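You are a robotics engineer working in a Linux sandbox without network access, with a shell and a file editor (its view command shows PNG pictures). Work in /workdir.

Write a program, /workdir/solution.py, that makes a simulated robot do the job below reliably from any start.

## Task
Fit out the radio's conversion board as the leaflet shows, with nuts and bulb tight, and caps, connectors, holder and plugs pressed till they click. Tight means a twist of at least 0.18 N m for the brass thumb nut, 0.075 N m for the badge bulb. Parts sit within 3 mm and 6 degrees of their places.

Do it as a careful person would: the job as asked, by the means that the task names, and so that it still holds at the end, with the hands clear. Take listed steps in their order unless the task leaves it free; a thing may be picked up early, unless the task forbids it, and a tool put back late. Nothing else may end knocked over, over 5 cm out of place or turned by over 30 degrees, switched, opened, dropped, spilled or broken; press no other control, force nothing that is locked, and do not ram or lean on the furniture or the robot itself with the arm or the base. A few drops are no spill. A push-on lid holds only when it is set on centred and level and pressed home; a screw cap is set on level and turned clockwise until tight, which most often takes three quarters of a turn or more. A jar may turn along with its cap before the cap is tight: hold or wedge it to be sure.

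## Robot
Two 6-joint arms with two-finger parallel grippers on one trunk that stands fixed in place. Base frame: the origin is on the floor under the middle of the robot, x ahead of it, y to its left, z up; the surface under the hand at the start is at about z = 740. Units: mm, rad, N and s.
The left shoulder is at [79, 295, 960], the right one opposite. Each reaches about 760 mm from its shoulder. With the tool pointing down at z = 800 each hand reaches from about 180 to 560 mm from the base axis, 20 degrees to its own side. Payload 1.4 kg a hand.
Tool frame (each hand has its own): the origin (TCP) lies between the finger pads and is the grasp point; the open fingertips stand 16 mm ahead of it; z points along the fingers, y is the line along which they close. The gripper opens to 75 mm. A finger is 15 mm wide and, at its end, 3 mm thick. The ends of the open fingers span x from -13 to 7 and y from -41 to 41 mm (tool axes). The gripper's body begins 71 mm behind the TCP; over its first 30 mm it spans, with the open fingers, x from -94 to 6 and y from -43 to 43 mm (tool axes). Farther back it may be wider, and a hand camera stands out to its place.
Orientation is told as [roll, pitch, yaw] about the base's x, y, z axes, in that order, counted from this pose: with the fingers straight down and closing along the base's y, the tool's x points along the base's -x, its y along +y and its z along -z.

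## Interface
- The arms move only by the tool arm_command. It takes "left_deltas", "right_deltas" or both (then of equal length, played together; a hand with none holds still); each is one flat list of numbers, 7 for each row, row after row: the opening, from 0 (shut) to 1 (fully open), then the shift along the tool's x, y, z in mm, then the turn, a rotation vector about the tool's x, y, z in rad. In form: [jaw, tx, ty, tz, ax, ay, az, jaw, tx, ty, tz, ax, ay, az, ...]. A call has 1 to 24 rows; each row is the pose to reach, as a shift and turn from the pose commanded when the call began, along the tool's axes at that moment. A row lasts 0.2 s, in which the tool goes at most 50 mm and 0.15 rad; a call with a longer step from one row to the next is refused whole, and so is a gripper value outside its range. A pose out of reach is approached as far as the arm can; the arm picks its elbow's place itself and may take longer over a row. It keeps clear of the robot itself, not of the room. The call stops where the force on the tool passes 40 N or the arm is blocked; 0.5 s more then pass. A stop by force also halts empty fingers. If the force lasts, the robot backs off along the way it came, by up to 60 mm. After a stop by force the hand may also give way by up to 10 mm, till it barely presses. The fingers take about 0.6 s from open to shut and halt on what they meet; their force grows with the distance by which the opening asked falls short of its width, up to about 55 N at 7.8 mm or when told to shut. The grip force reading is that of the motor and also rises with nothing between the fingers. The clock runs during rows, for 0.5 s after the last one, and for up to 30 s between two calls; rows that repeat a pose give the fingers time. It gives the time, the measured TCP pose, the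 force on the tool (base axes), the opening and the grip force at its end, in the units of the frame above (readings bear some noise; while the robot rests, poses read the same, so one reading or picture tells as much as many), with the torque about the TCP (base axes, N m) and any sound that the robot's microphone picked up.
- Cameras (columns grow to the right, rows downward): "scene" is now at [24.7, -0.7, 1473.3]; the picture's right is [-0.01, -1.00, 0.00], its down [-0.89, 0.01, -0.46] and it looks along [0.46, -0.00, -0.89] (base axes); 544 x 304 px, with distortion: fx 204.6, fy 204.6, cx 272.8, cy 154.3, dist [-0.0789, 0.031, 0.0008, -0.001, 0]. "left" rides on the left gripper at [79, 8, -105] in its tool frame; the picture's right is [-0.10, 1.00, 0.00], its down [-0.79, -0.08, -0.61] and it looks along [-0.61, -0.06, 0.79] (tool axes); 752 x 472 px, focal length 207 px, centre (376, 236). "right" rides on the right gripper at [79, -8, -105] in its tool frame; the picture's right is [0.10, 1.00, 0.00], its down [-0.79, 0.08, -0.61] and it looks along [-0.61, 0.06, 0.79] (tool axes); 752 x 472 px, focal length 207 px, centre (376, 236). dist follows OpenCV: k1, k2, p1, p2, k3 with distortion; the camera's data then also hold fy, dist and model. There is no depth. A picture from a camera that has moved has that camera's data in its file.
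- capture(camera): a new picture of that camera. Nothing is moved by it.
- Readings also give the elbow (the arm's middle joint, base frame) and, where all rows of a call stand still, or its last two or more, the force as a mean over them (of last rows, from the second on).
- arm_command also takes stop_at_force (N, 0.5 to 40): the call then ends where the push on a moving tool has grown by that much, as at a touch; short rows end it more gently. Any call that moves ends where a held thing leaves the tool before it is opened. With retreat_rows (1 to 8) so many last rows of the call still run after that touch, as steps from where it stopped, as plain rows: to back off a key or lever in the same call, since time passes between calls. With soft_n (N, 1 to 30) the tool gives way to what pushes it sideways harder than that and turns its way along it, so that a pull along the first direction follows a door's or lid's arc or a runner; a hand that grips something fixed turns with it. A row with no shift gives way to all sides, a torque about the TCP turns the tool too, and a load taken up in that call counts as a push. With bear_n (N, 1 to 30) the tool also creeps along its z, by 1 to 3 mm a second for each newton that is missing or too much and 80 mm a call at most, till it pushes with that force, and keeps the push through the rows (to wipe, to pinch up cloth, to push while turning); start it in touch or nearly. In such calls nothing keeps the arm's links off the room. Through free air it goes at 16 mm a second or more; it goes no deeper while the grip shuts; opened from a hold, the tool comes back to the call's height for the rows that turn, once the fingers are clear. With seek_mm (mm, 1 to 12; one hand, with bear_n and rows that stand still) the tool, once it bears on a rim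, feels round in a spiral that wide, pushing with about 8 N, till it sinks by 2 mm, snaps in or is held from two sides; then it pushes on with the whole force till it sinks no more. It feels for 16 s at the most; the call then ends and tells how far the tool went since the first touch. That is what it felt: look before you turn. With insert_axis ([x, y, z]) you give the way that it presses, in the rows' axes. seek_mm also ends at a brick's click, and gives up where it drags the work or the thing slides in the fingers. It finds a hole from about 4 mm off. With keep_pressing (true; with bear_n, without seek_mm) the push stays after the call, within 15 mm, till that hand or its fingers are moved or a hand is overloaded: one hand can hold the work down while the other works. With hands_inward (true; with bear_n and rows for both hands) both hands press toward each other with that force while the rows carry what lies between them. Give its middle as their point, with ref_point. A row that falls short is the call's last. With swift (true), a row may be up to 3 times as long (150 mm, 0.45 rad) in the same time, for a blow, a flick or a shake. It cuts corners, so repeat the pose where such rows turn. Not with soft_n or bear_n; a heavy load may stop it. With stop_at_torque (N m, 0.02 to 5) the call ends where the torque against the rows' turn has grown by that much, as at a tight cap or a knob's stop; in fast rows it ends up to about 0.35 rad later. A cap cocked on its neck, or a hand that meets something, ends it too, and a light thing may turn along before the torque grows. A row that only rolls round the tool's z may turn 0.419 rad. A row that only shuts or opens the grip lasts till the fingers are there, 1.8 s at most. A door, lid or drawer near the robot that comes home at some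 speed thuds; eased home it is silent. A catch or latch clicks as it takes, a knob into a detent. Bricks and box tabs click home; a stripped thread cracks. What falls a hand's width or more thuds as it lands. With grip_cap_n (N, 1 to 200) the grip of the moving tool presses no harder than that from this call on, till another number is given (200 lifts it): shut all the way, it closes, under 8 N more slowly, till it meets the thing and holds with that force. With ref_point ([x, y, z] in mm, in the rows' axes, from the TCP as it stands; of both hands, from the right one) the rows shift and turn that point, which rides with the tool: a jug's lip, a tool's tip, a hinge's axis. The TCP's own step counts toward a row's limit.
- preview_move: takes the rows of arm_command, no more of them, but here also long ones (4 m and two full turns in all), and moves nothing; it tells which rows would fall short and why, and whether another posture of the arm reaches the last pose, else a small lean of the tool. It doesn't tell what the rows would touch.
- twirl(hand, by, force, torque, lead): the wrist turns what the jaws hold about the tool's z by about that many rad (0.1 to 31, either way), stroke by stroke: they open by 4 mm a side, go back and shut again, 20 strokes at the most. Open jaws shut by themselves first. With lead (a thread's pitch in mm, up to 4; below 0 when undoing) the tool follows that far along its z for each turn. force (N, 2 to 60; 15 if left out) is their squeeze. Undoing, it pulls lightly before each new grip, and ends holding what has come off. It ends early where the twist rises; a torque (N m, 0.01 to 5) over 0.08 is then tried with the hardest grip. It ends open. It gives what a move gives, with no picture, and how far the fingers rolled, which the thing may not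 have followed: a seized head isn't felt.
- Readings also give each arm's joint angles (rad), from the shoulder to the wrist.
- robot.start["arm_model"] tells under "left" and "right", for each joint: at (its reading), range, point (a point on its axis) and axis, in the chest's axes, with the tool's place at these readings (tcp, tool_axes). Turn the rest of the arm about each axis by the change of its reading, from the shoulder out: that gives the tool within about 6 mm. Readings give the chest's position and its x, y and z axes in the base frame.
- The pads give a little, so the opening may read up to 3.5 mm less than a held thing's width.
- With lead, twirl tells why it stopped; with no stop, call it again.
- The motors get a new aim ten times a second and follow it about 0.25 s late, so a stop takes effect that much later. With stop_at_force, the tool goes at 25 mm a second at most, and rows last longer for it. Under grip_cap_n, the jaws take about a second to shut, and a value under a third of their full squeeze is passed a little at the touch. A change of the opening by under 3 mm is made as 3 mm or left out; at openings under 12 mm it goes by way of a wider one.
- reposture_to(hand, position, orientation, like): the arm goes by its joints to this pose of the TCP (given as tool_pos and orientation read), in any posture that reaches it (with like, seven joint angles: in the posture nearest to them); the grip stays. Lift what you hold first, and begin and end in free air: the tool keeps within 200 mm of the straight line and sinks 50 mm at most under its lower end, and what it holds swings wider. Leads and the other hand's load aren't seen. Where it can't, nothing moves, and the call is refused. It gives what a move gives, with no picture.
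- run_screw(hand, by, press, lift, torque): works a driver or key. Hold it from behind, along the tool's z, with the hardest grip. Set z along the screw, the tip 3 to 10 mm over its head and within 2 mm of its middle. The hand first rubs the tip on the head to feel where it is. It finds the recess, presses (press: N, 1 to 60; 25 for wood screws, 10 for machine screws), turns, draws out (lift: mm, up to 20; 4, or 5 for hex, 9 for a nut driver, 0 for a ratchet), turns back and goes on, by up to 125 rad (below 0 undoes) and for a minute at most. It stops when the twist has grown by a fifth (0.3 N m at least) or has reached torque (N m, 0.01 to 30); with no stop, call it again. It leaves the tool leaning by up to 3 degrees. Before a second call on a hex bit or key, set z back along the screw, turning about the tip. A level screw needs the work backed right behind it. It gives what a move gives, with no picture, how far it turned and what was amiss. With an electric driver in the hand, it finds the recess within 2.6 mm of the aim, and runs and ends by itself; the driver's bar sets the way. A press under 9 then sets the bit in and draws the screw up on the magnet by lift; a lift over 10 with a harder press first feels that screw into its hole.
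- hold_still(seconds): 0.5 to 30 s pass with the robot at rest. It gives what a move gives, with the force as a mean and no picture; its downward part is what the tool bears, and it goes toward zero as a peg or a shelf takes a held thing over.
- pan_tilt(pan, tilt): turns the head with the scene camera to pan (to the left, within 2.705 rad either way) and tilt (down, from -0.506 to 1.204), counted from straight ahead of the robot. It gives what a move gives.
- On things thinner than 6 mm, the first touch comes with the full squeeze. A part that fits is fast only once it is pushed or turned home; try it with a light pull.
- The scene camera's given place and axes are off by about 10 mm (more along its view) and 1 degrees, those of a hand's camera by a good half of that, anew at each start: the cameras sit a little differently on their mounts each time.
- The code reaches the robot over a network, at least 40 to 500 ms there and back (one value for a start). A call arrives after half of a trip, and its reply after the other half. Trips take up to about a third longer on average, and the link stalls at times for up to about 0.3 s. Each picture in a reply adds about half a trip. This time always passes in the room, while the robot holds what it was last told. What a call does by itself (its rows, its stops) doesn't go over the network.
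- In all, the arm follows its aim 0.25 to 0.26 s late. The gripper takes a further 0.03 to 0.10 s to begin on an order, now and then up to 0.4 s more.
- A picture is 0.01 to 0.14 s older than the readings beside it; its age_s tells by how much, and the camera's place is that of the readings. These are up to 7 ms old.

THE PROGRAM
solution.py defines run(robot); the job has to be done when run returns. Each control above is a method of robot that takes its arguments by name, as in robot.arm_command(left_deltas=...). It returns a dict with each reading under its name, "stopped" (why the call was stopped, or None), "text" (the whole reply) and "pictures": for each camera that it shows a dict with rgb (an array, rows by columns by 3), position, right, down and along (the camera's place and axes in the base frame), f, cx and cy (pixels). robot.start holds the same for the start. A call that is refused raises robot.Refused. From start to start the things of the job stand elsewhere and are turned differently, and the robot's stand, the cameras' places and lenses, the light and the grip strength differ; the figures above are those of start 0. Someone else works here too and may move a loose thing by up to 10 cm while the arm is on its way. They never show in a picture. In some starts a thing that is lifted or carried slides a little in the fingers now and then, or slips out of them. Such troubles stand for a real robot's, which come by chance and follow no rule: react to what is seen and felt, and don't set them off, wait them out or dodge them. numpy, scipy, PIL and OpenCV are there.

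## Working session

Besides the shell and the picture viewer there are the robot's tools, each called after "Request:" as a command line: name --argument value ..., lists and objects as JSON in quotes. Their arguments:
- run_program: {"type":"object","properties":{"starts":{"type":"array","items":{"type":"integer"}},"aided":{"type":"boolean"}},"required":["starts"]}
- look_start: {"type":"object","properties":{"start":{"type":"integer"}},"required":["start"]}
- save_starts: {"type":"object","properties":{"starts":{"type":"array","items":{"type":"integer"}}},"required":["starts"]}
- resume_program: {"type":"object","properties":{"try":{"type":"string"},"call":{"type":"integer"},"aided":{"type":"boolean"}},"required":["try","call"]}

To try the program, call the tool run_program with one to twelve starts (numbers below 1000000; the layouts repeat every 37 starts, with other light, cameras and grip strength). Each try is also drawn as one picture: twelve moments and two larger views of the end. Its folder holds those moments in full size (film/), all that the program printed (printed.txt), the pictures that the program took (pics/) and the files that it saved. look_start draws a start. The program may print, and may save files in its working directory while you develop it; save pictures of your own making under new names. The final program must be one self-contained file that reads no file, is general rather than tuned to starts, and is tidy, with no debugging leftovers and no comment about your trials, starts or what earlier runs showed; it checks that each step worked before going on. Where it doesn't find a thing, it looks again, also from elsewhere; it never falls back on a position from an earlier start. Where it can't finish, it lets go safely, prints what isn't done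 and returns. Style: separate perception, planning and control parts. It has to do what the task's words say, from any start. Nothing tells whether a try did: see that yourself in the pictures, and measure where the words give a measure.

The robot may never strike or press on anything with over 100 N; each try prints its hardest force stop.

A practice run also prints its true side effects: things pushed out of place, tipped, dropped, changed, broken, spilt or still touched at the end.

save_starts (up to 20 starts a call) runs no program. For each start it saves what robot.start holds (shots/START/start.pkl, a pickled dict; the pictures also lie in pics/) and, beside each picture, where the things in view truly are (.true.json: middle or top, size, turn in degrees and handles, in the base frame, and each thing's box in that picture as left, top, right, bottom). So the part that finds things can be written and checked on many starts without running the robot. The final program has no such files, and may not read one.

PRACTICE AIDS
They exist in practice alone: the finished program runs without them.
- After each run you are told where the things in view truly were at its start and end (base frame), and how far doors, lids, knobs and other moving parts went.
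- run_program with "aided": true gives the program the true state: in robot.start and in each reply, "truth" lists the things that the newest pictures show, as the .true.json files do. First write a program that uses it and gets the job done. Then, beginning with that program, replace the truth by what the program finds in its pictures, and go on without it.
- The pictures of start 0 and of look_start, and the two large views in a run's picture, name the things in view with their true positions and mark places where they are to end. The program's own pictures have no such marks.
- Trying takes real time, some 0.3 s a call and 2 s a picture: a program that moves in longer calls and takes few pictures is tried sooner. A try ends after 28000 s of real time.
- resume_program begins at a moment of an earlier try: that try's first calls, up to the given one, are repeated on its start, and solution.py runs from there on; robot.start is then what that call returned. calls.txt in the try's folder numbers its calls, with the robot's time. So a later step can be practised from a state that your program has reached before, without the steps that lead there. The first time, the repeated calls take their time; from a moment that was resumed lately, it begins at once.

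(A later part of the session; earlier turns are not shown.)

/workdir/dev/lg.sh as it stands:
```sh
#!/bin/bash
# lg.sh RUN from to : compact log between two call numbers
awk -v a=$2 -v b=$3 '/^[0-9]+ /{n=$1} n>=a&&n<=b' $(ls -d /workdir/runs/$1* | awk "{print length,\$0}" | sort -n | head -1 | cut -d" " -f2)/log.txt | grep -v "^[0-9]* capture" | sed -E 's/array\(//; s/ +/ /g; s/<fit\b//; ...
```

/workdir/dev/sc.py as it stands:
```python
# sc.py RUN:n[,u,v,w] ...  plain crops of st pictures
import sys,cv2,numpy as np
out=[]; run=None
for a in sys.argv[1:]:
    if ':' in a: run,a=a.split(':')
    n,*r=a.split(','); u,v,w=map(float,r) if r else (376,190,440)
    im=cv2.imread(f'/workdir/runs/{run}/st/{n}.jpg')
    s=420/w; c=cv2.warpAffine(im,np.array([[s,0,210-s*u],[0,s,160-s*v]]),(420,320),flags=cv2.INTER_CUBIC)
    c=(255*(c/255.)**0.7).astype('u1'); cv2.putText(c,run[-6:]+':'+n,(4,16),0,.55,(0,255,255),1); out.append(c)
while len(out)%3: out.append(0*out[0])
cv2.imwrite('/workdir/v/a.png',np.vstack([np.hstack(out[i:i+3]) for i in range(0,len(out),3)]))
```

```bash
cd /workdir; dev/lg.sh 052_start263 1008 1066 140 | grep -v "fit board" | head -110
```

```text
 fit lamp holder 116 0.82 1 [1.6 2.1 -0.6 0.1 0.2 -0. ]
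 LEG lamp holder [432. 420. 763.] left yaw 15 tilt 35 -> yaw -31 tilt 35 final lean -0.00 width 26
1009 1844s l travel<pick<fetch 10 [435. 419.4 812.3] F [-0.2 -1.1 2.5]  gap 39.9 0.0
 fit lamp holder 115 0.77 1 [-1. -1.3 -0.2 -0.1 -0.3 0.1]
1011 1846s l glide<pick<fetch 3 [434.8 417.3 799. ] F [1. -0.7 2.3]  gap 39.9 0.1
1012 1848s l glide<pick<fetch 3 [434.3 415.9 782.4] F [-2.3 -0.8 2.5]  gap 39.9 0.0
 fit lamp holder 120 0.75 1 [0.6 -0.1 0.1 -0. -0.4 -0. ]
1014 1850s l settle<pick<fetch 4 [435.5 415.7 780.7] F [-2.1 -0.4 2.2]  gap 39.9 0.1
1015 1851s l close<pick<fetch 2 [437.5 416.3 781.6] F [-3.25 -1.05 1.24]  gap 24.6 49.6
1016 1852s l glide<rise<pick 3 [436.7 416.2 803.8] F [0.7 -0.1 -3.1]  gap 24.6 50.0
 fit lamp holder 91 0.74 1 [1.3 0.1 0.2 0.3 -0. -0. ]
1018 1857s l travel<come_over 15 [605.4 35.8 871.6] F [4. -1.9 0.8]  gap 24.6 49.3
 fit lamp holder 87 0.58 2 [1.6 -1.5 -0.9 0.1 -0. -0. ]
 fit lamp holder 87 0.57 2 [1.6 -1.5 -1.1 -0.1 -0.3 -0. ]
 fit lamp holder 87 0.35 12 [8.1 -6. -5.3 4.6 6.9 -0. ]
1020 1859s l glide<come_over 5 [610.2 33.8 822.9] F [-4.8 1.6 0.5]  gap 24.6 49.7
 at [0.3 0.5 22.7 0.4 -0.1 0. ]
 fit lamp holder 89 0.53 1 [0.7 -0.6 -0.5 0.2 -0.3 -0. ]
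 fit lamp holder 91 0.56 0 [0. -0. -0.4 0.2 -0.3 0. ]
 fit lamp holder 90 0.71 4 [3.2 -2.3 -3.1 5.4 8.4 -0. ]
 SLID
 seen [-2. 0.3 22.4 0.5 9.6 -0. ] slid [4.3 -2.6 9.9] sd [0.2 1.1] 
1022 1864s l glide 15 [605.5 37.7 811.8] F [6.2 -2.6 -1.7]  gap 24.6 50.5
 at [-0.5 -1. 8.9 -0. 0.6 -0. ]
 fit lamp holder 73 0.74 1 [2.4 -1.8 -0.6 0.1 -0.2 0. ]
 seen [-0.8 0.1 7.9 0. 0.6 -0. ] slid [4.3 -2.6 9.8] sd [0.1 0.8] 
1024 1866s l settle 5 [606.5 36.7 819.5] F [1.7 -0.6 -0.3]  gap 24.6 50.4
 at [0.9 0.3 15.7 0.1 0.1 -0. ]
1025 1868s l settle 4 [604.8 38. 817.3] F [3.4 -0.9 -1. ]  gap 24.6 49.5
 at [-1. -0.1 13.6 0.1 -0.1 0. ]
1026 1869s l settle 4 [606.4 36.1 820. ] F [-3.9 1. 0.7]  gap 24.6 50.3
 at [1.5 0.2 16.2 0.1 -0.4 -0. ]
1027 1871s l settle 4 [604.8 37.5 818.8] F [-3.7 1.4 0.6]  gap 24.6 50.7
 at [-0.6 -0.6 15.1 -0.1 -0.1 -0. ]
1028 1872s l glide 3 [605.9 36.3 812.3] F [-4.8 2.2 1.5]  gap 24.6 49.8
 at [0.8 -0.3 8.6 -0. -0.1 0. ]
1029 1874s l press 4 [603.4 37.6 807.7] F [-0.7 0.24 4.7 ]  gap 24.6 49.6
 at [-2.7 -1.2 4.3 -0.3 0.8 0. ]
1030 1875s l press 4 [603.3 38.3 805.1] F [-2.07 0.66 6.98]  gap 24.6 49.7
 at [-3.5 -0.9 2.2 -0.3 1.2 0. ]
1031 1877s l press 4 [600.6 37.6 802.2] F [5.15 -2.47 8.77]  gap 24.6 49.8
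 at [-5.6 -1.2 -0.3 -0.3 1.2 -0. ]
1032 1878s l press 4 [600. 38.4 800. ] F [2.98 -1.58 10.98]  gap 24.6 49.9
 at [-6.6 -0.7 -2. -0.2 1.3 0. ]
1033 1880s l press 4 [598.8 40.5 795.2] F [3.5 -2.37 15.98]  gap 24.6 50.4
 at [-9.5 -1.2 -5.6 -0.3 2.4 0. ]
1034 1882s l press 7 [604.6 37.1 804. ] F [-8. 3. 4.2]  gap 24.6 50.0
 at [-1.6 -1.3 0.6 -0.4 1.1 -0. ]
 fit lamp holder 72 0.72 1 [1.4 -1.1 -0.5 -0. -0.2 0. ]
 seen [-0.7 -0.1 2.1 -0.4 0.8 -0. ] slid [4.2 -2.1 9.7] sd [0.1 0.7] 
1036 1884s l open<let_go 1 [603.6 37.7 802.9] F [-1.81 0.95 2.35]  gap 32.5 0.0
1037 1886s l glide<withdraw<let_go 4 [596.1 43.3 829. ] F [5.2 -2.5 -1.4]  gap 32.5 0.1
 fit lamp holder 81 0.43 2 [-0.9 0.5 -2.4 0.1 -0.1 -0. ]
 fit lamp holder 81 0.43 2 [-0.9 0.5 -2.4 0.1 -0.1 -0. ]
1039 1889s l travel<_look_at<observe 8 [632.2 38.3 884.1] F [-6. 4. 0.4]  gap 74.5 0.0
 fit lamp holder 122 0.58 49 [-3. 1.5 3.5 -4.7 -4.7 0. ]
 fit lamp holder 122 0.58 49 [-3. 1.5 3.5 -4.7 -4.7 0. ]
1041 1892s l travel<_look_at<observe 10 [617.9 21.9 884.6] F [6.7 -2.5 -0.5]  gap 74.5 0.0
 fit lamp holder 116 0.52 11 [-1.7 1.8 3.9 0.1 -2.6 0. ]
 fit lamp holder 116 0.52 11 [-1.7 1.8 3.9 0.1 -2.6 0. ]
 TROUBLE the lamp holder is not in its place
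1043 1894s l open<recover<do 1 [617.9 22. 884.7] F [5.62 -2.62 -0.39]  gap 74.5 0.2
1044 1895s l glide<recover<do 1 [617.6 21.8 886.9] F [1.4 -0.8 -0.8]  gap 74.5 0.0
1045 1899s l travel<_look_at<observe 19 [512.2 -21.3 819.7] F [-4.7 5.3 -0.5]  gap 74.5 0.1
 fit lamp holder 110 0.56 32 [-4.8 2.5 -0.1 -1.4 -1.7 -0. ]
 fit lamp holder 112 0.58 34 [-4.3 2.5 4.4 -1.8 -2.4 0. ]
 fit lamp holder 112 0.58 34 [-4.3 2.5 4.4 -1.8 -2.4 0. ]
1048 1901s l travel<_look_at<observe 1 [508.5 -15.4 815.3] F [4.6 -5.9 -0.8]  gap 74.5 0.0
 fit lamp holder 114 0.43 25 [-2.9 3.6 1.2 -1.8 -1.3 0. ]
 fit lamp holder 114 0.43 25 [-2.9 3.6 1.2 -1.8 -1.3 0. ]
1050 1903s l travel<_look_at<observe 3 [567.4 15.2 810.4] F [-6.1 5.6 0.2]  gap 74.5 0.1
 fit lamp holder 40 0.15 2 [-0.8 0.9 0.6 -0.4 -0.3 -0. ]
 fit lamp holder 40 0.15 2 [-0.8 0.9 0.6 -0.4 -0.3 -0. ]
 TROUBLE the lamp holder is not in its place
1052 1905s l open<recover<do 1 [567.5 15.2 810.4] F [-5.33 5.04 0.72]  gap 74.5 0.1
1053 1906s l glide<recover<do 1 [568.5 15.2 810.8] F [-1.7 1.2 -0.6]  gap 74.5 0.2
1054 1907s l travel<_look_at<observe 4 [500.4 -27.7 838. ] F [-1.9 3.2 -1.1]  gap 74.5 0.0
 fit lamp holder 107 0.60 30 [-4.3 2.3 0.1 -1.7 -2.4 0. ]
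 fit lamp holder 105 0.61 32 [-3.9 2.4 4.3 -2. -3. 0. ]
 fit lamp holder 105 0.61 32 [-3.9 2.4 4.3 -2. -3. 0. ]
1057 1912s l park<travel<_look_at 14 [486.3 335.5 942.9] F [-4.3 0.2 -1. ]  gap 74.5 0.0
1058 1916s l park<travel<_look_at 14 [293.7 484.3 1001.7] F [3.1 1.7 1. ]  gap 74.5 0.1
1059 1920s r travel<_look_at<observe 19 [601.5 40.9 832.7] F [-10.4 -4.4 1.2]  gap 75.0 0.0
 fit lamp holder 85 0.27 7 [-2.3 1.2 -0.9 -0.2 -0.4 -0. ]
 fit lamp holder 85 0.27 7 [-2.3 1.2 -0.9 -0.2 -0.4 -0. ]
1061 1926s r park<travel<_look_at 19 [278.9 -480.6 994.7] F [1.6 -0.6 -0.4]  gap 75.0 0.0
1062 1930s l travel<_look_at<observe 17 [632.5 28.9 870.1] F [-8.1 4. -0.6]  gap 74.5 0.0
 fit lamp holder 113 0.57 12 [-3.2 2.1 3.3 -1.3 -0.8 -0. ]
 fit lamp holder 113 0.57 12 [-3.2 2.1 3.3 -1.3 -0.8 -0. ]
 TROUBLE the lamp holder is not in its place
1064 1931s l open<recover<do 1 [632.5 28.8 870.2] F [-6.77 3.62 -0.33]  gap 74.5 0.0
1065 1932s l glide<recover<do 1 [635.1 29.2 872.6] F [-7.5 3.1 0.2]  gap 74.5 0.0
1066 1938s l travel<_look_at<observe 22 [514.7 -21.2 818.4] F [2.3 -0.9 0.7]  gap 74.5 0.1
```

```bash
cd /workdir/dev; python sc.py 052_start263:1017 1019 1021 1023 1035 1038 1040 1042 1046 1049 1051 1063; cd ..; sed -n 300,355p src/b_models.py; cat src/g_control.py
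```

```text
    (GREEN,), count=2, rests=(ON_BACK, UPRIGHT, ON_SIDE, UPSIDE_DOWN), turns=2,
    grips=(Grip("x", 17, (0, 0, 15), 9), Grip("y", 13, (0, 0, 15), 9)),
    squeeze=55, entry=7, stop=6, capture=1.5, clicks=True, self_righting=10 * DEG, tilt_cost=0.8)
SUPPLY = Kind("power supply", [
    Prism(slab((0, 0), (110, 42.3), 1.5, 30.5) + slab((0, 0), (107, 39.3), 0, 32), BLACK),
    block((-60, 0), (10, 7.5), 13, 20.5, BLACK),
    *[block(xy, size, 32, 32.1, PRINT, sharp=False) for xy, size in (((32, -1), (24, 7.5)), ((-18, 10), (57, 4)))]],
    (BLACK,), rests=(UPRIGHT, ON_BACK), grips=tuple(Grip("y", 43, (x, 0, 21), 3) for x in (0, -17, 17, -28, 28)),
    squeeze=55, entry=5.6, approach=58, lean=20 * DEG, cord_free=((90, 66),))
LABEL = block((0, 0), (98, 30), 30.5, 32, PRINT)    # the printed area of the supply
BAR = Kind("clamp bar", [
    block((0, 0), (22, 90), 0, 12, WOOD),
    *[hole((0, y), 3.65, z, (60, 50, 35)) for y in (-34, 34) for z in (0, 12)]],
    (WOOD,), rests=(UPRIGHT, ON_SIDE), turns=2, grips=(Grip("x", 22, (0, 0, 6.5), 9.5),), entry=28,
    cord_free=((22, 88), (42, 28)))
NUT = Kind("thumb nut", [
    *lathe([(0, 7.7), (7, 7.7), (7, 13), (15, 13)], BRASS, shade=0.55, glint=GLINTING_BRASS),
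    *[hole((0, 0), 3.1, z, (30, 25, 10)) for z in (0, 15)]],
    (BRASS, GLINTING_BRASS), count=2, rests=(UPRIGHT, UPSIDE_DOWN, ON_SIDE, ON_NECK_AND_RIM), turns=0,
    grips=(Grip("y", 26, (0, 0, 11), 8),), entry=16, stop=5.5, thread=Thread(1.0, 50, 0.35, 0.4, 0),
    cord_free=((36, 22), (22, 36)))
PLUG = Kind("plug", [
    rod((0, 0), 2.75, 0, 9, STEEL, sharp=False),
    *lathe([(9, 5.8), (30.5, 5.8), (30.5, 4.2), (40.5, 2.4)], BLACK)],
    (BLACK,), rests=(ON_SIDE, *ON_PIN), turns=0, grips=(Grip("y", 11.6, (0, 0, 21), 9.5),),
    squeeze=55, entry=9, retreat=70, stop=8, clicks=True)
LEVER = Kind("lever connector", [
    block((0, 0), (30, 20), 0, 12.5, DARK_GREEN),
    *[block((5.67 * i, 0), (4.3, 16.3), 12.5, 14, WHITE) for i in range(-2, 3)]],
    (DARK_GREEN, PALE_GREEN, WHITE), count=2, rests=(UPRIGHT, ON_BACK, ON_SIDE, UPSIDE_DOWN), turns=2,
    grips=(Grip("y", 20, (0, 0, 11.5), 10), Grip("x", 30, (0, 0, 11.5), 10)),
    squeeze=55, entry=5, stop=4, capture=1.5, clicks=True)
HOLDER = Kind("lamp holder", [
    *lathe([(0, 9), (11, 9), (11, 13.1), (45.3, 13.1)], WHITE, shade=0.3),
    hole((0, 0), 6.3, 45.3, (140, 125, 110))],
    (WHITE, CREAM), rests=(ON_SIDE, UPRIGHT, UPSIDE_DOWN), turns=0, grips=(Grip("y", 26, (0, 0, 30), 4),),
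    squeeze=55, entry=11.5, stop=10, clicks=True, self_righting=8 * DEG)
BULB = Kind("bulb", [
    rod((0, 0), 5.9, 0, 20.4, STEEL, sharp=False),
    *lathe([(20.4, 6.9), (26.6, 11.2), (46.3, 11.2), (52.6, 8.6), (56, 3.2)], CREAM, shade=0.1)],
    (WHITE, CREAM), rests=(ON_SIDE,), turns=0, grips=(Grip("y", 22.4, (0, 0, 37), 5.5),), squeeze=20,
    entry=18, stop=5, thread=Thread(2.0, 35, 0.1, 0.25, 22))

# Room on and beside the board that will be taken up.
FITTINGS = Kind("fittings", [
    block(AMP_AT, (110, 76), BOARD_TOP, 52, RED), block(TRAY_AT, (110, 43), BOARD_TOP, 47, BLACK),
    block(TRAY_AT, (26, 94), 47, STUD_TOP, WOOD)])
CORD_ARCH = Kind("cord", [Prism(
    [(-95, -60, 95), (-95, -30, 95), (-140, -60, 85), (-110, 20, 90), (-125, 58, 40), (-170, -40, 60),
     (-170, 55, 60), (-180, -40, 0), (-180, 55, 0), (-125, -60, 0), (-125, 58, 0)], BLACK)])
CORD_LANE = block((-237, 30), (214, 204), 0, 60, CORD)  # where cord and plug come to lie once the supply is in

AFTER_SUPPLY = (BAR, NUT, LEVER, HOLDER, BULB)
LOOSE_KINDS = (AMP, SUPPLY, STAND, BAR, LEVER, BULB, HOLDER, NUT, TERMINAL, PLUG, SPACER, CAP)


# ======================================================================================
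# Control: one hand
# ======================================================================================

class Hand:
    """Drives one arm so that its true tool, not its command, goes where it is sent."""
    STIFFNESS = np.array([370, 370, 370, 16, 16, 16]) * 1e3     # of the joints, N mm / rad
    ROW_SHIFT, ROW_TURN, ROWS = 42.0, 0.125, 22

    def __init__(self, robot, scene, arm):
        self.robot, self.scene, self.arm = robot, scene, arm
        self.aim, self.jaw, self.parked = self.told, 1.0, False
        self.held, self.leg = None, None
        self.force, self.moment, self.clicks = np.zeros(3), np.zeros(3), 0

    @property
    def told(self):
        return chain(self.arm.side, self.arm.q)[0]

    @property
    def balls(self):
        own = gripper_balls(max(self.arm.gap, self.jaw * FULL_GAP))
        if self.held is None:
            return own
        points = apply(self.held.local, self.held.kind.hull)
        return np.vstack([own, np.c_[points, np.zeros(len(points))]])

    @property
    def parking(self):
        return pose(tool_axes(0.7 * self.arm.side, 0.12), (285, 480 * self.arm.side, 1000))

    @property
    def bears(self):
        """Whether the tool rests on something."""
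        return self.force[2] > 7

    def grips(self, width):
        return self.jaw == 0 and max(width - 4.5, 4) < self.arm.gap < width + 1.5

    def _listen(self, reply):
        for sounds in re.findall("heard:(.*)", reply["text"]):
            self.clicks += len(re.findall("snap|click", sounds)) - sounds.count("pop")
        return reply

    def look(self):
        name = self.arm.name
        return self.scene.view_from(self.arm, self._listen(self.robot.capture(camera=name))["pictures"][name])

    def _send(self, aims, **options):
        """One call, a row for each aim. Tells whether a torque that was waited for ended it."""
        arm, rows = self.arm, []
        for aim in aims:
            rows += [self.jaw, *untwist(inv(self.aim) @ aim)]
        try:
            reply = self._listen(self.robot.arm_command(**{arm.name + "_deltas": list(map(float, rows))}, **options))
        except self.robot.Refused as refusal:
            raise Trouble(f"move refused: {refusal}")
        self.force = np.array(reply.get(arm.name + "_mean force", reply[arm.name + "_force"]))
        self.moment = np.array(reply[arm.name + "_moment"])
        arm.moved_to(arm.told_pose(reply), self.force)
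        arm.gap, self.parked = reply[arm.name + "_finger_gap"], False
        behind = "short by" in reply["text"] and norm((self.told - aims[-1])[:3, 3]) > 35 and not self.bears
        self.aim = self.told if reply["stopped"] or behind else aims[-1]
        if behind:
            raise Trouble("the arm falls short")
        if reply["stopped"] and "torque grew" not in reply["stopped"]:
            raise Trouble(f"move stopped: {reply['stopped']}")
        return bool(reply["stopped"])

    def follow(self, readings, pace=1.0, trust=0.6, **options):
        """Runs through joint readings, easing in and out. The share `trust` of what the
        tool then falls short is made up for in all later moves."""
        readings = np.array([solve_joints(self.arm.side, self.aim)[0], *readings])
        tools = np.array([chain(self.arm.side, q)[0] for q in readings])
        steps = np.array([untwist(D) for D in inv(tools[:-1]) @ tools[1:]])
        rows = np.maximum(norm(steps[:, :3], axis=1) / self.ROW_SHIFT, norm(steps[:, 3:], axis=1) / self.ROW_TURN)
        along = np.r_[0, np.cumsum(np.maximum(rows, abs(np.diff(readings, axis=0)).max(1) / 0.2) + 1e-6)] / pace
        speeds = np.ones(int(along[-1] + 2.3) if along[-1] > 0.3 else 1)
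        speeds[[0, -1]] = 0.5, 0.2
        at = np.cumsum(speeds) / speeds.sum() * along[-1]
        route = np.array([np.interp(at, along, joint) for joint in readings.T]).T
        for part in np.array_split(route, (len(route) - 1) // self.ROWS + 1):
            if self._send([chain(self.arm.side, q)[0] for q in part], **options):
                return True
        self.aim = self.aim @ twist(trust * (not self.bears) * untwist(inv(self.aim) @ self.told))
        return False

    def _pushing(self, q, push, point=(0, 0, 0)):
        """The aim with which the soft joints, held at q, push down at a point of the tool frame."""
        tool, points, axes = chain(self.arm.side, q)
        return q + push * (np.cross(apply(tool, point) - points, -UP) * axes).sum(1) / self.STIFFNESS

    def trace(self, tools, pace, trust=0.0, push=0.0, **options):
        return self.follow([self._pushing(self.arm.joints_for(M), push) for M in tools], pace, trust, **options)

    def glide(self, target, pace=0.5, trust=0.6):
        """Takes the tool straight to the target."""
        self.trace(line(self.arm.pose, target), pace, trust)

    def rise(self, height, pace=0.4):
        """Lifts the tool, as straight as the arm's reach allows."""
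        self.glide(self.arm.within_reach(shifted(self.arm.pose, height * UP)), pace)

    def withdraw(self, way):
        """Draws the open fingers back from a part, and up."""
        M = self.arm.pose
        self.glide(self.arm.within_reach(shifted(M, 16 * UP - way * M[:3, 2])), 0.4)

    def settle(self, target, point=(0, 0, 0), tolerance=1.1):
        """Comes down on the target, and hops till a point of the tool frame is within the
        tolerance. Always arriving from above keeps the joints' friction the same.
        Where it rests on something, it aims a little higher."""
        for _ in range(4):
            if self.bears:
                target = shifted(target, 1.5 * UP)
            elif norm((apply(target, point) - apply(self.arm.pose, point)) * (1, 1, 0.7)) < tolerance:
                break
            self.trace([shifted(target, 5 * UP), target], 0.12, 0.6)

    def press(self, point, way, limit=28.0):
        """Pushes down at a point of the tool frame, harder and harder, till a click is heard
        or the tool has gone that way; then it eases off. True after a click."""
        q, clicks, floor = solve_joints(self.arm.side, self.aim)[0], self.clicks, self.arm.pose[2, 3] - way
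        for push in np.arange(6, 2.2 * limit, 5):
            self._send([chain(self.arm.side, self._pushing(q, f, point))[0] for f in (push - 2.5, push, push, push)])
            if self.clicks > clicks or self.force[2] > limit or self.arm.pose[2, 3] < floor:
                break
        self.trace([self.arm.pose], 0.4)
        return self.clicks > clicks

    def open(self, gap):
        self.jaw = min(gap / FULL_GAP, 1.0)
        self._send([self.aim], grip_cap_n=200)

    def close(self, force):
        self.jaw = 0.0
        self._send([self.aim] * 2, grip_cap_n=force)
```

View /workdir/v/a.png

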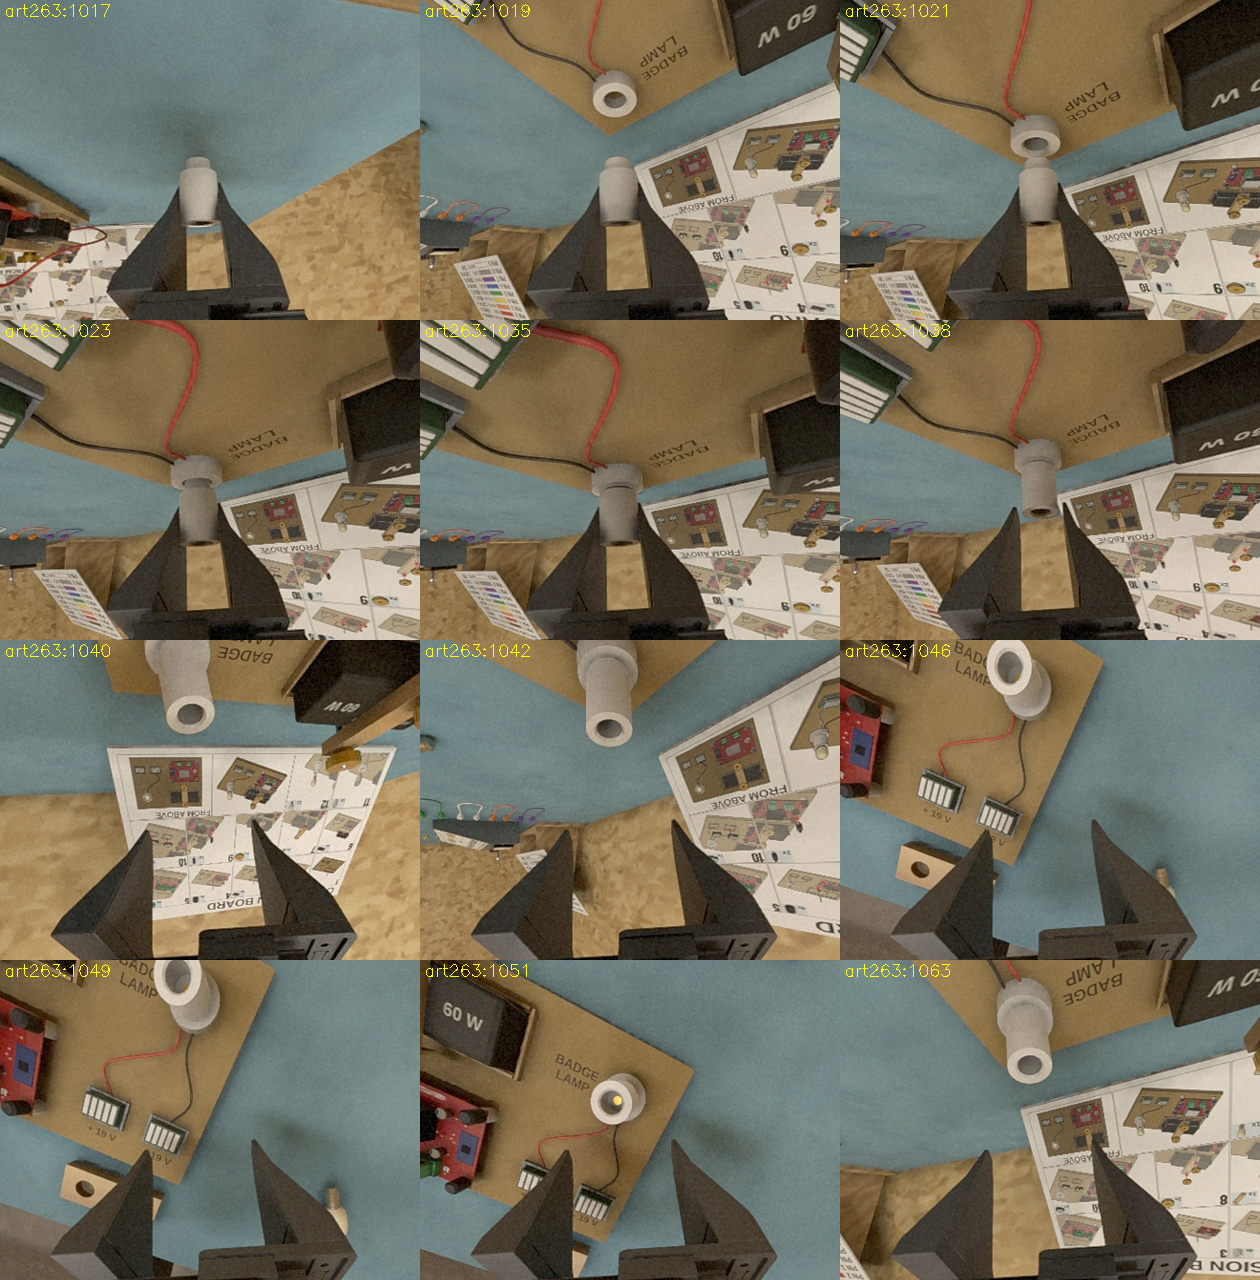

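```bash
cd /workdir; dev/lg.sh 052_start264 522 955 130 | grep -E "LEG|LEAD|seen|MISSED|TROUBLE|CORD|SLID|travel<come_over|RESTS" | cut -c1-125 | awk '/seen/{c++; if(c>2) next} /LEG/{c=0} {print}' | grep -v "MISSED\|SLID" | head -90
```

```text
 CORD True
 LEG plug [555. 281. 746.] left yaw 15 tilt 20 askew 37.95 lean 0.00 axis [-0. 1. -0.03]
 CORD False
 LEG power supply [642. 292. 756.] left yaw 64 tilt 46 askew 75.0 lean -0.10 axis [0.28 0.96 -0.1 ]
 CORD False
 LEG power supply [478. 340. 756.] left yaw 21 tilt 25 -> yaw -89 tilt 25 final lean 0.00 width 43
 LEAD IN
571 849s l travel<come_over 19 [483.3 273. 842.7] F [-5.2 0.9 -2.5]  gap 42.6 57.1
572 853s l travel<come_over 18 [526.4 200.8 815.4] F [3.6 -0.6 -1.5]  gap 42.6 57.3
573 855s l travel<come_over 7 [521.8 74.2 852.5] F [0.6 0.3 -0.5]  gap 42.6 57.5
 seen [-3.1 1. 16.4 -0.4 0.2 0.2] slid [-1.8 -0.2 1.9] sd [0.2 0.8] 
 seen [-0.2 1.3 9.1 0. -0. 0. ] slid [-2. 0.1 1.9] sd [0.2 0.7] 
 TROUBLE the power supply does not go in
 CORD False
 LEG power supply [533. 355. 756.] left yaw 5 tilt 35 -> yaw -89 tilt 35 final lean 0.00 width 43
 LEAD IN
637 941s l travel<come_over 17 [520. 276.8 835.1] F [-5.6 -0.4 -2. ]  gap 42.6 56.9
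638 945s l travel<come_over 16 [525.5 190.6 814.8] F [0.6 0.2 0.6]  gap 42.6 56.6
639 947s l travel<come_over 7 [522.6 62.9 853.9] F [0.8 -0.1 -0.4]  gap 42.6 57.1
 seen [1.3 -0.2 18.4 -0.1 -0.1 -0.1] slid [-1.3 -0.8 2.3] sd [0.2 0.8] 
 seen [-0.3 0.1 8.4 -0.3 0.2 0. ] slid [-1.4 -0.6 2.4] sd [0.2 0.7] 
 TROUBLE the power supply does not go in
 CORD False
 LEG power supply [585. 357. 756.] left yaw -9 tilt 30 -> yaw -105 tilt 30 [394. 235. 740.] width 43
 CORD False
 LEG power supply [395. 240. 756.] left yaw 75 tilt -20 -> yaw 91 tilt -20 final lean 0.00 width 43
 LEAD IN
713 1046s l travel<come_over 13 [570.5 195.5 816.3] F [-8.4 -0.7 -1.6]  gap 42.6 56.8
714 1048s l travel<come_over 7 [527.7 75. 853.9] F [7. -1.6 -2. ]  gap 42.6 57.0
 seen [-0.3 0.4 19.3 -0.1 0.9 0.2] slid [0. -0.1 -3. ] sd [0.2 0.2] 
 seen [-1. 1.7 9.5 -0. 0.3 0.4] slid [0. -0.1 -3.1] sd [0.1 0.2] 
 TROUBLE the power supply does not go in
 CORD False
 LEG power supply [391. 237. 756.] right yaw 76 tilt 40 -> yaw 91 tilt 40 final lean 0.00 width 43
 LEAD IN
777 1128s r travel<come_over 9 [450.3 115. 846.4] F [-0.4 -1.3 -2.6]  gap 42.6 57.0
778 1130s r travel<come_over 6 [528.9 14.8 850.7] F [-9.5 -4.3 -1.8]  gap 42.6 56.8
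 seen [-3.7 -1.1 16.3 -0.2 0.1 0.6] slid [-1. -1.2 -1.8] sd [0.1 0.6] 
 seen [-2. -0.8 11.3 -0.2 0.1 0.6] slid [-1. -1.3 -1.8] sd [0.1 0.5] 
 TROUBLE the power supply does not go in
 CORD False
 LEG power supply [361. -234. 756.] right yaw -89 tilt -35 -> yaw -89 tilt -35 final lean 0.00 width 43
838 1209s r travel<come_over 13 [527.2 2.2 849.2] F [-3.7 -1.4 -0.7]  gap 42.6 57.1
 seen [0. 1.2 18.3 -0.4 -0.5 -0.3] slid [0.4 -0.3 -1. ] sd [0.2 0.2] 
 seen [-6.7 2.2 16.2 0.6 1.7 0.2] slid [0.4 -0.4 -1. ] sd [0.1 0.2] 
 TROUBLE the power supply does not go in
 CORD True
 LEG power supply [368. -309. 756.] right yaw 90 tilt 0 askew 61.5 lean 0.00 axis [-0.01 -1. 0. ]
 CORD True
 LEG power supply [469. -314. 756.] right yaw -105 tilt 10 askew 66.0 lean -0.00 axis [0.01 1. -0. ]
 LEG power supply [330. -329. 756.] right yaw -89 tilt -20 -> yaw -89 tilt -20 final lean 0.00 width 43
944 1349s r travel<come_over 16 [527.1 5.2 855.5] F [-0.3 0. -0.1]  gap 42.6 57.0
 seen [2.1 -1.4 17.3 0.3 -0.7 0. ] slid [-0.1 -1.3 -0.2] sd [0.1 0.2] 
 seen [0.9 -1.7 6.7 -0.3 -0.3 0. ] slid [-0.1 -1.3 -0.2] sd [0.1 0.2] 
 RESTS [-0.55 0.53 0.51 -0.11 0.03 -0.01] 
```

```bash
cd /workdir; grep -E "^[0-9]+ capture" runs/052_start264/log.txt | awk '$1>520 && $1<950' | grep -E "cord_by|pick|come_over|lay" | awk '{printf "%s:%s ", $1, $NF}' | sed -E 's/<[a-z_<]*//g'; cd dev; python sc.py 052_start264:523 540 553 562 574 578 617 640 700 715 779 839 
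```

```text
522:lay 524:_look_at 526:pick 529:pick 535:pick 538:lay 543:lay 545:_look_at 547:pick 550:pick 553:pick 555:lay 560:lay 562:_look_at 564:pick 567:pick 570:pick 574:come_over 618:lay 623:lay 627:_look_at 629:pick 632:pick 636:pick 640:come_over 677:lay 682:lay 686:_look_at 688:pick 691:pick 694:pick 696:lay 701:lay 703:_look_at 706:pick 709:pick 712:pick 715:come_over 756:lay 761:lay 765:_look_at 769:pick 772:pick 776:pick 779:come_over 819:lay 824:lay 828:_look_at 831:pick 834:pick 837:pick 839:come_over 892:lay 897:lay 901:_look_at 904:pick 907:pick 910:pick 912:lay 917:lay 919:_look_at 922:pick 925:pick 928:pick 930:lay 935:lay 937:pick 940:pick 943:pick 945:come_over [ WARN:0@0.006] global loadsave.cpp:275 findDecoder imread_('/workdir/runs/052_start264/st/523.jpg'): can't open/read file: check file path/integrity
Traceback (most recent call last):
  File "/workdir/dev/sc.py", line 8, in <module>
    s=420/w; c=cv2.warpAffine(im,np.array([[s,0,210-s*u],[0,s,160-s*v]]),(420,320),flags=cv2.INTER_CUBIC)
               ~~~~~~~~~~~~~~^^^^^^^^^^^^^^^^^^^^^^^^^^^^^^^^^^^^^^^^^^^^^^^^^^^^^^^^^^^^^^^^^^^^^^^^^^^^
cv2.error: OpenCV(4.12.0) /io/opencv/modules/imgproc/src/imgwarp.cpp:2720: error: (-215:Assertion failed) src.cols > 0 && src.rows > 0 in function 'warpAffine'
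```

```bash
cd /workdir/dev; python sc.py 052_start264:522 543 545 562 574 623 627 703 765 828 901 937; cat sc.py
```

```text
# sc.py RUN:n[,u,v,w] ...  plain crops of st pictures
import sys,cv2,numpy as np
out=[]; run=None
for a in sys.argv[1:]:
    if ':' in a: run,a=a.split(':')
    n,*r=a.split(','); u,v,w=map(float,r) if r else (376,190,440)
    im=cv2.imread(f'/workdir/runs/{run}/st/{n}.jpg')
    s=420/w; c=cv2.warpAffine(im,np.array([[s,0,210-s*u],[0,s,160-s*v]]),(420,320),flags=cv2.INTER_CUBIC)
    c=(255*(c/255.)**0.7).astype('u1'); cv2.putText(c,run[-6:]+':'+n,(4,16),0,.55,(0,255,255),1); out.append(c)
while len(out)%3: out.append(0*out[0])
cv2.imwrite('/workdir/v/a.png',np.vstack([np.hstack(out[i:i+3]) for i in range(0,len(out),3)]))
```

View /workdir/v/a.png

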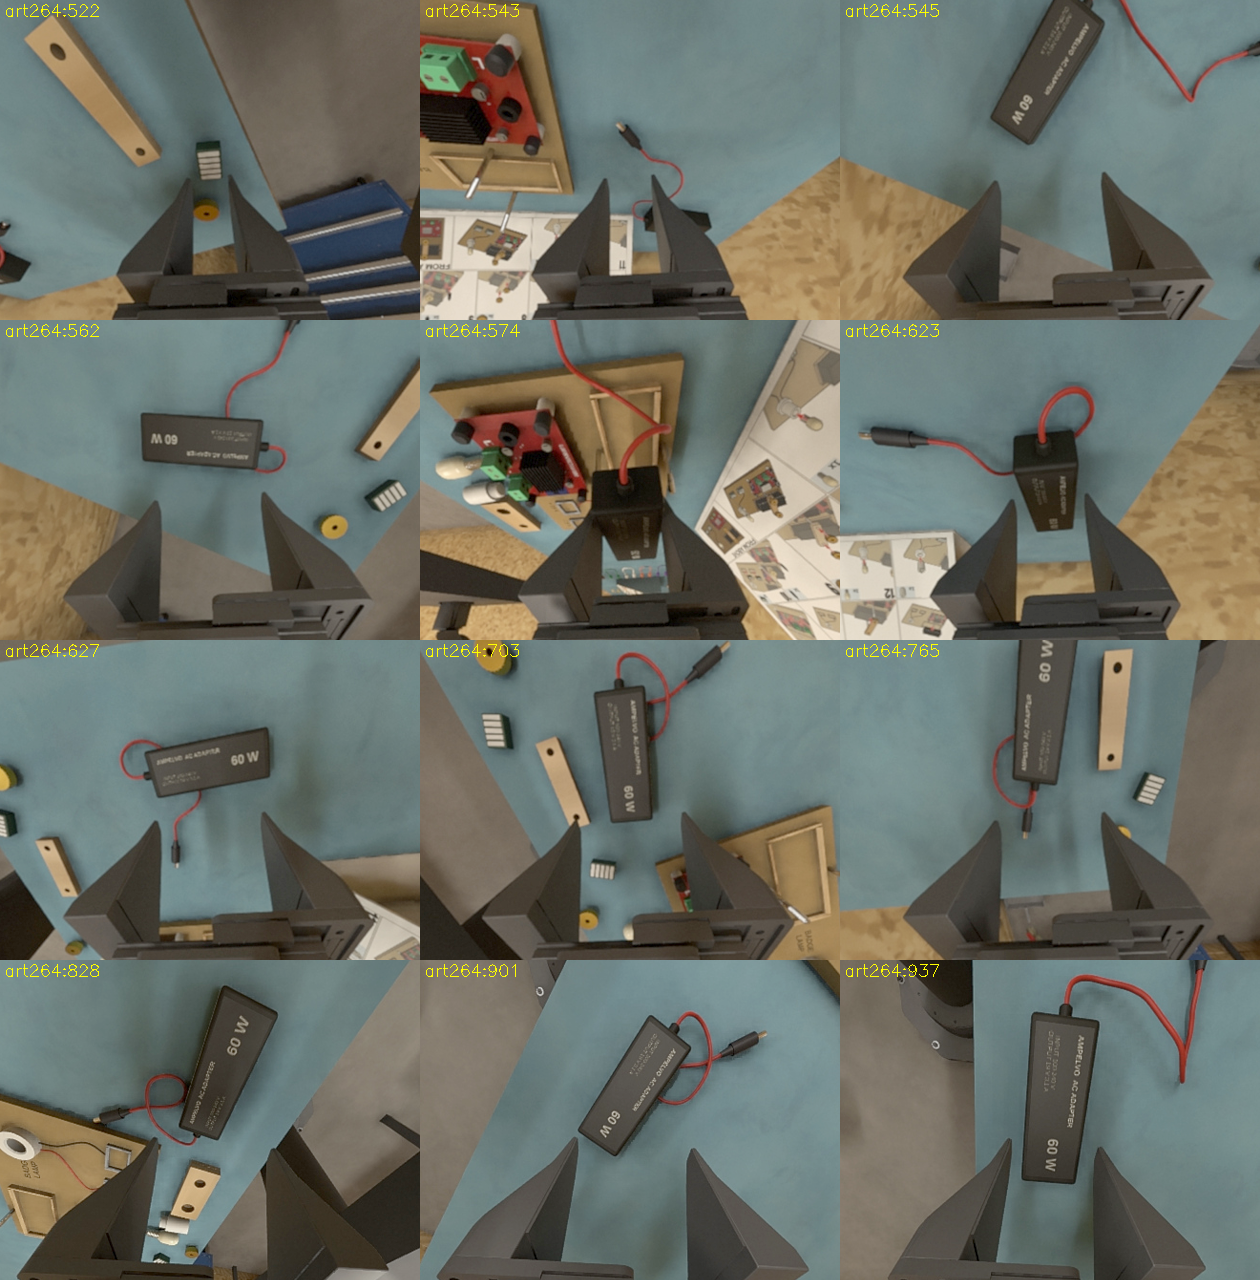

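```bash
cd /workdir; dev/lg.sh 052_start292 564 680 125 | grep -E "LEG|LABEL|TROUBLE|CORD|travel<draw_out|travel<lay|fit power" | head -60; grep -E "^[0-9]+ capture" runs/052_start292/log.txt | awk '$1>564 && $1<800' | grep -E "find_label|draw_out|lay" | awk '{printf "%s:%s ", $1, $NF}' | sed -E 's/_look_at<observe<//g'
```

```text
 LEG power supply [329. 387. 761.] left yaw 89 tilt 20 -> yaw 29 tilt 20 [607. 343. 761.] width 32.1
 fit power supply 330 0.74 2 [0.2 0.8 -0.6 -0.3 0.4 0.1]
 fit power supply 344 0.73 0 [0. 0. 0. 0.1 0.1 -0. ]
 fit power supply 329 0.70 1 [-0.1 0.2 0.5 0.3 -0. 0.1]
576 969s l travel<lay<carry 11 [604.4 368.1 809.1] F [-3.7 -0.5 -0.1]  gap 31.7 54.8
 fit power supply 329 0.72 1 [-0.4 -0.2 0.3 0. 0. 0. ]
 fit power supply 326 0.76 1 [1.1 0.4 -0.1 -0.2 -0.5 0. ]
 TROUBLE the plug is not where it was
 LEG power supply [595. 355. 761.] left yaw 29 tilt 20 -> yaw -46 tilt 20 [467. 225. 761.] width 32.1
 fit power supply 326 0.80 3 [0.5 0.8 -1.1 0.2 0. 0.3]
 fit power supply 348 0.79 1 [0.1 0.1 -0. 0.2 0. 0.1]
 fit power supply 329 0.69 1 [-0.4 -0.1 1.2 0.1 -0.1 0.1]
597 1006s l travel<lay<carry 14 [486.3 235.6 806.2] F [-0.2 0.2 -0.2]  gap 31.7 55.2
 fit power supply 325 0.68 1 [-0.4 0.4 0.6 0.1 -0.1 0.1]
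 fit power supply 348 0.78 7 [0.1 -0. -1.7 -0.9 -0.3 -0.4]
 LEG plug [500. 267. 746.] left yaw 20 tilt 0 askew 37.95 lean -0.00 axis [-0. 1. -0.05]
617 1034s l travel<draw_out_cord<right 12 [281.1 448.1 830.4] F [3.1 0.1 -1.3]  gap 9.9 55.2
618 1037s l travel<lay<draw_out_cord 10 [289.9 369.8 777.9] F [0.3 1. 0.5]  gap 9.9 54.4
 fit power supply 303 0.18 10 [0.1 2.2 0.6 -0.3 1.2 0.7]
 TROUBLE the power supply does not lie as it seemed
 LEG power supply [398. 335. 761.] left yaw -54 tilt 20 -> yaw -39 tilt 20 [519. 274. 761.] width 32.1
 fit power supply 349 0.79 19 [0. -1.1 -1.9 -1. -0.1 0.1]
 fit power supply 328 0.80 17 [0.1 -0.9 -1.8 -0.9 -0.2 0.3]
 fit power supply 342 0.73 7 [0.5 -1. -0.8 -0. 0.1 -0. ]
 fit power supply 338 0.67 0 [0.3 -0.6 -0.2 0.1 0.1 -0.1]
 fit power supply 337 0.67 1 [0.3 -0.6 -0.2 0.1 0.1 -0.2]
 fit power supply 339 0.67 0 [0.3 -0.6 -0.2 0.1 0. -0.1]
641 1079s l travel<lay<carry 6 [534.7 285. 807.2] F [-4.8 0.8 -1.4]  gap 31.7 54.6
 fit power supply 330 0.70 1 [0.1 -0.1 -0.1 0.1 0.2 -0.1]
 fit power supply 326 0.82 3 [0.9 -0.2 -1.1 -0.4 -0.5 -0. ]
 LEG plug [384. 320. 746.] left yaw -90 tilt 0 askew 37.95 lean 0.00 axis [-0. 0.95 -0.31]
666 1116s l travel<draw_out_cord<right 10 [281.6 429.7 829.9] F [5.1 1.3 -1.3]  gap 10.6 54.9
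667 1118s l travel<lay<draw_out_cord 7 [331.5 409.6 780. ] F [-0.7 0.2 2.6]  gap 10.6 54.8
 fit power supply 342 0.23 9 [-7.8 0.5 0.4 -0.1 0.7 1.8]
 TROUBLE the power supply does not lie as it seemed
577:lay<carry<right 582:lay<carry<right 598:lay<carry<right 603:lay<carry<right 609:pick<draw_out_cord<right 612:pick<draw_out_cord<right 615:pick<draw_out_cord<right 619:lay<draw_out_cord<right 624:lay<draw_out_cord<right 626:draw_out_cord 628:find_label 642:lay<carry<right 647:lay<carry<right 655:pick<draw_out_cord<right 658:pick<draw_out_cord<right 664:pick<draw_out_cord<right 668:lay<draw_out_cord<right 673:lay<draw_out_cord<right 675:draw_out_cord 678:find_label 693:lay<carry<right 698:lay<carry<right 706:pick<draw_out_cord<right 709:pick<draw_out_cord<right 715:pick<draw_out_cord<right 719:lay<draw_out_cord<right 724:lay<draw_out_cord<right 726:draw_out_cord 729:find_label 746:lay<carry<right 751:lay<carry<right 759:pick<draw_out_cord<right 762:pick<draw_out_cord<right 765:pick<draw_out_cord<right 769:lay<draw_out_cord<right 774:lay<draw_out_cord<right 776:draw_out_cord 779:find_label 783:find_label 788:find_label 793:find_label 
```

```bash
cd /workdir/dev; python sc.py 052_start292:582 603 609 626 628 647 675 678 729 779 788 793
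```

```text
(no output)
```

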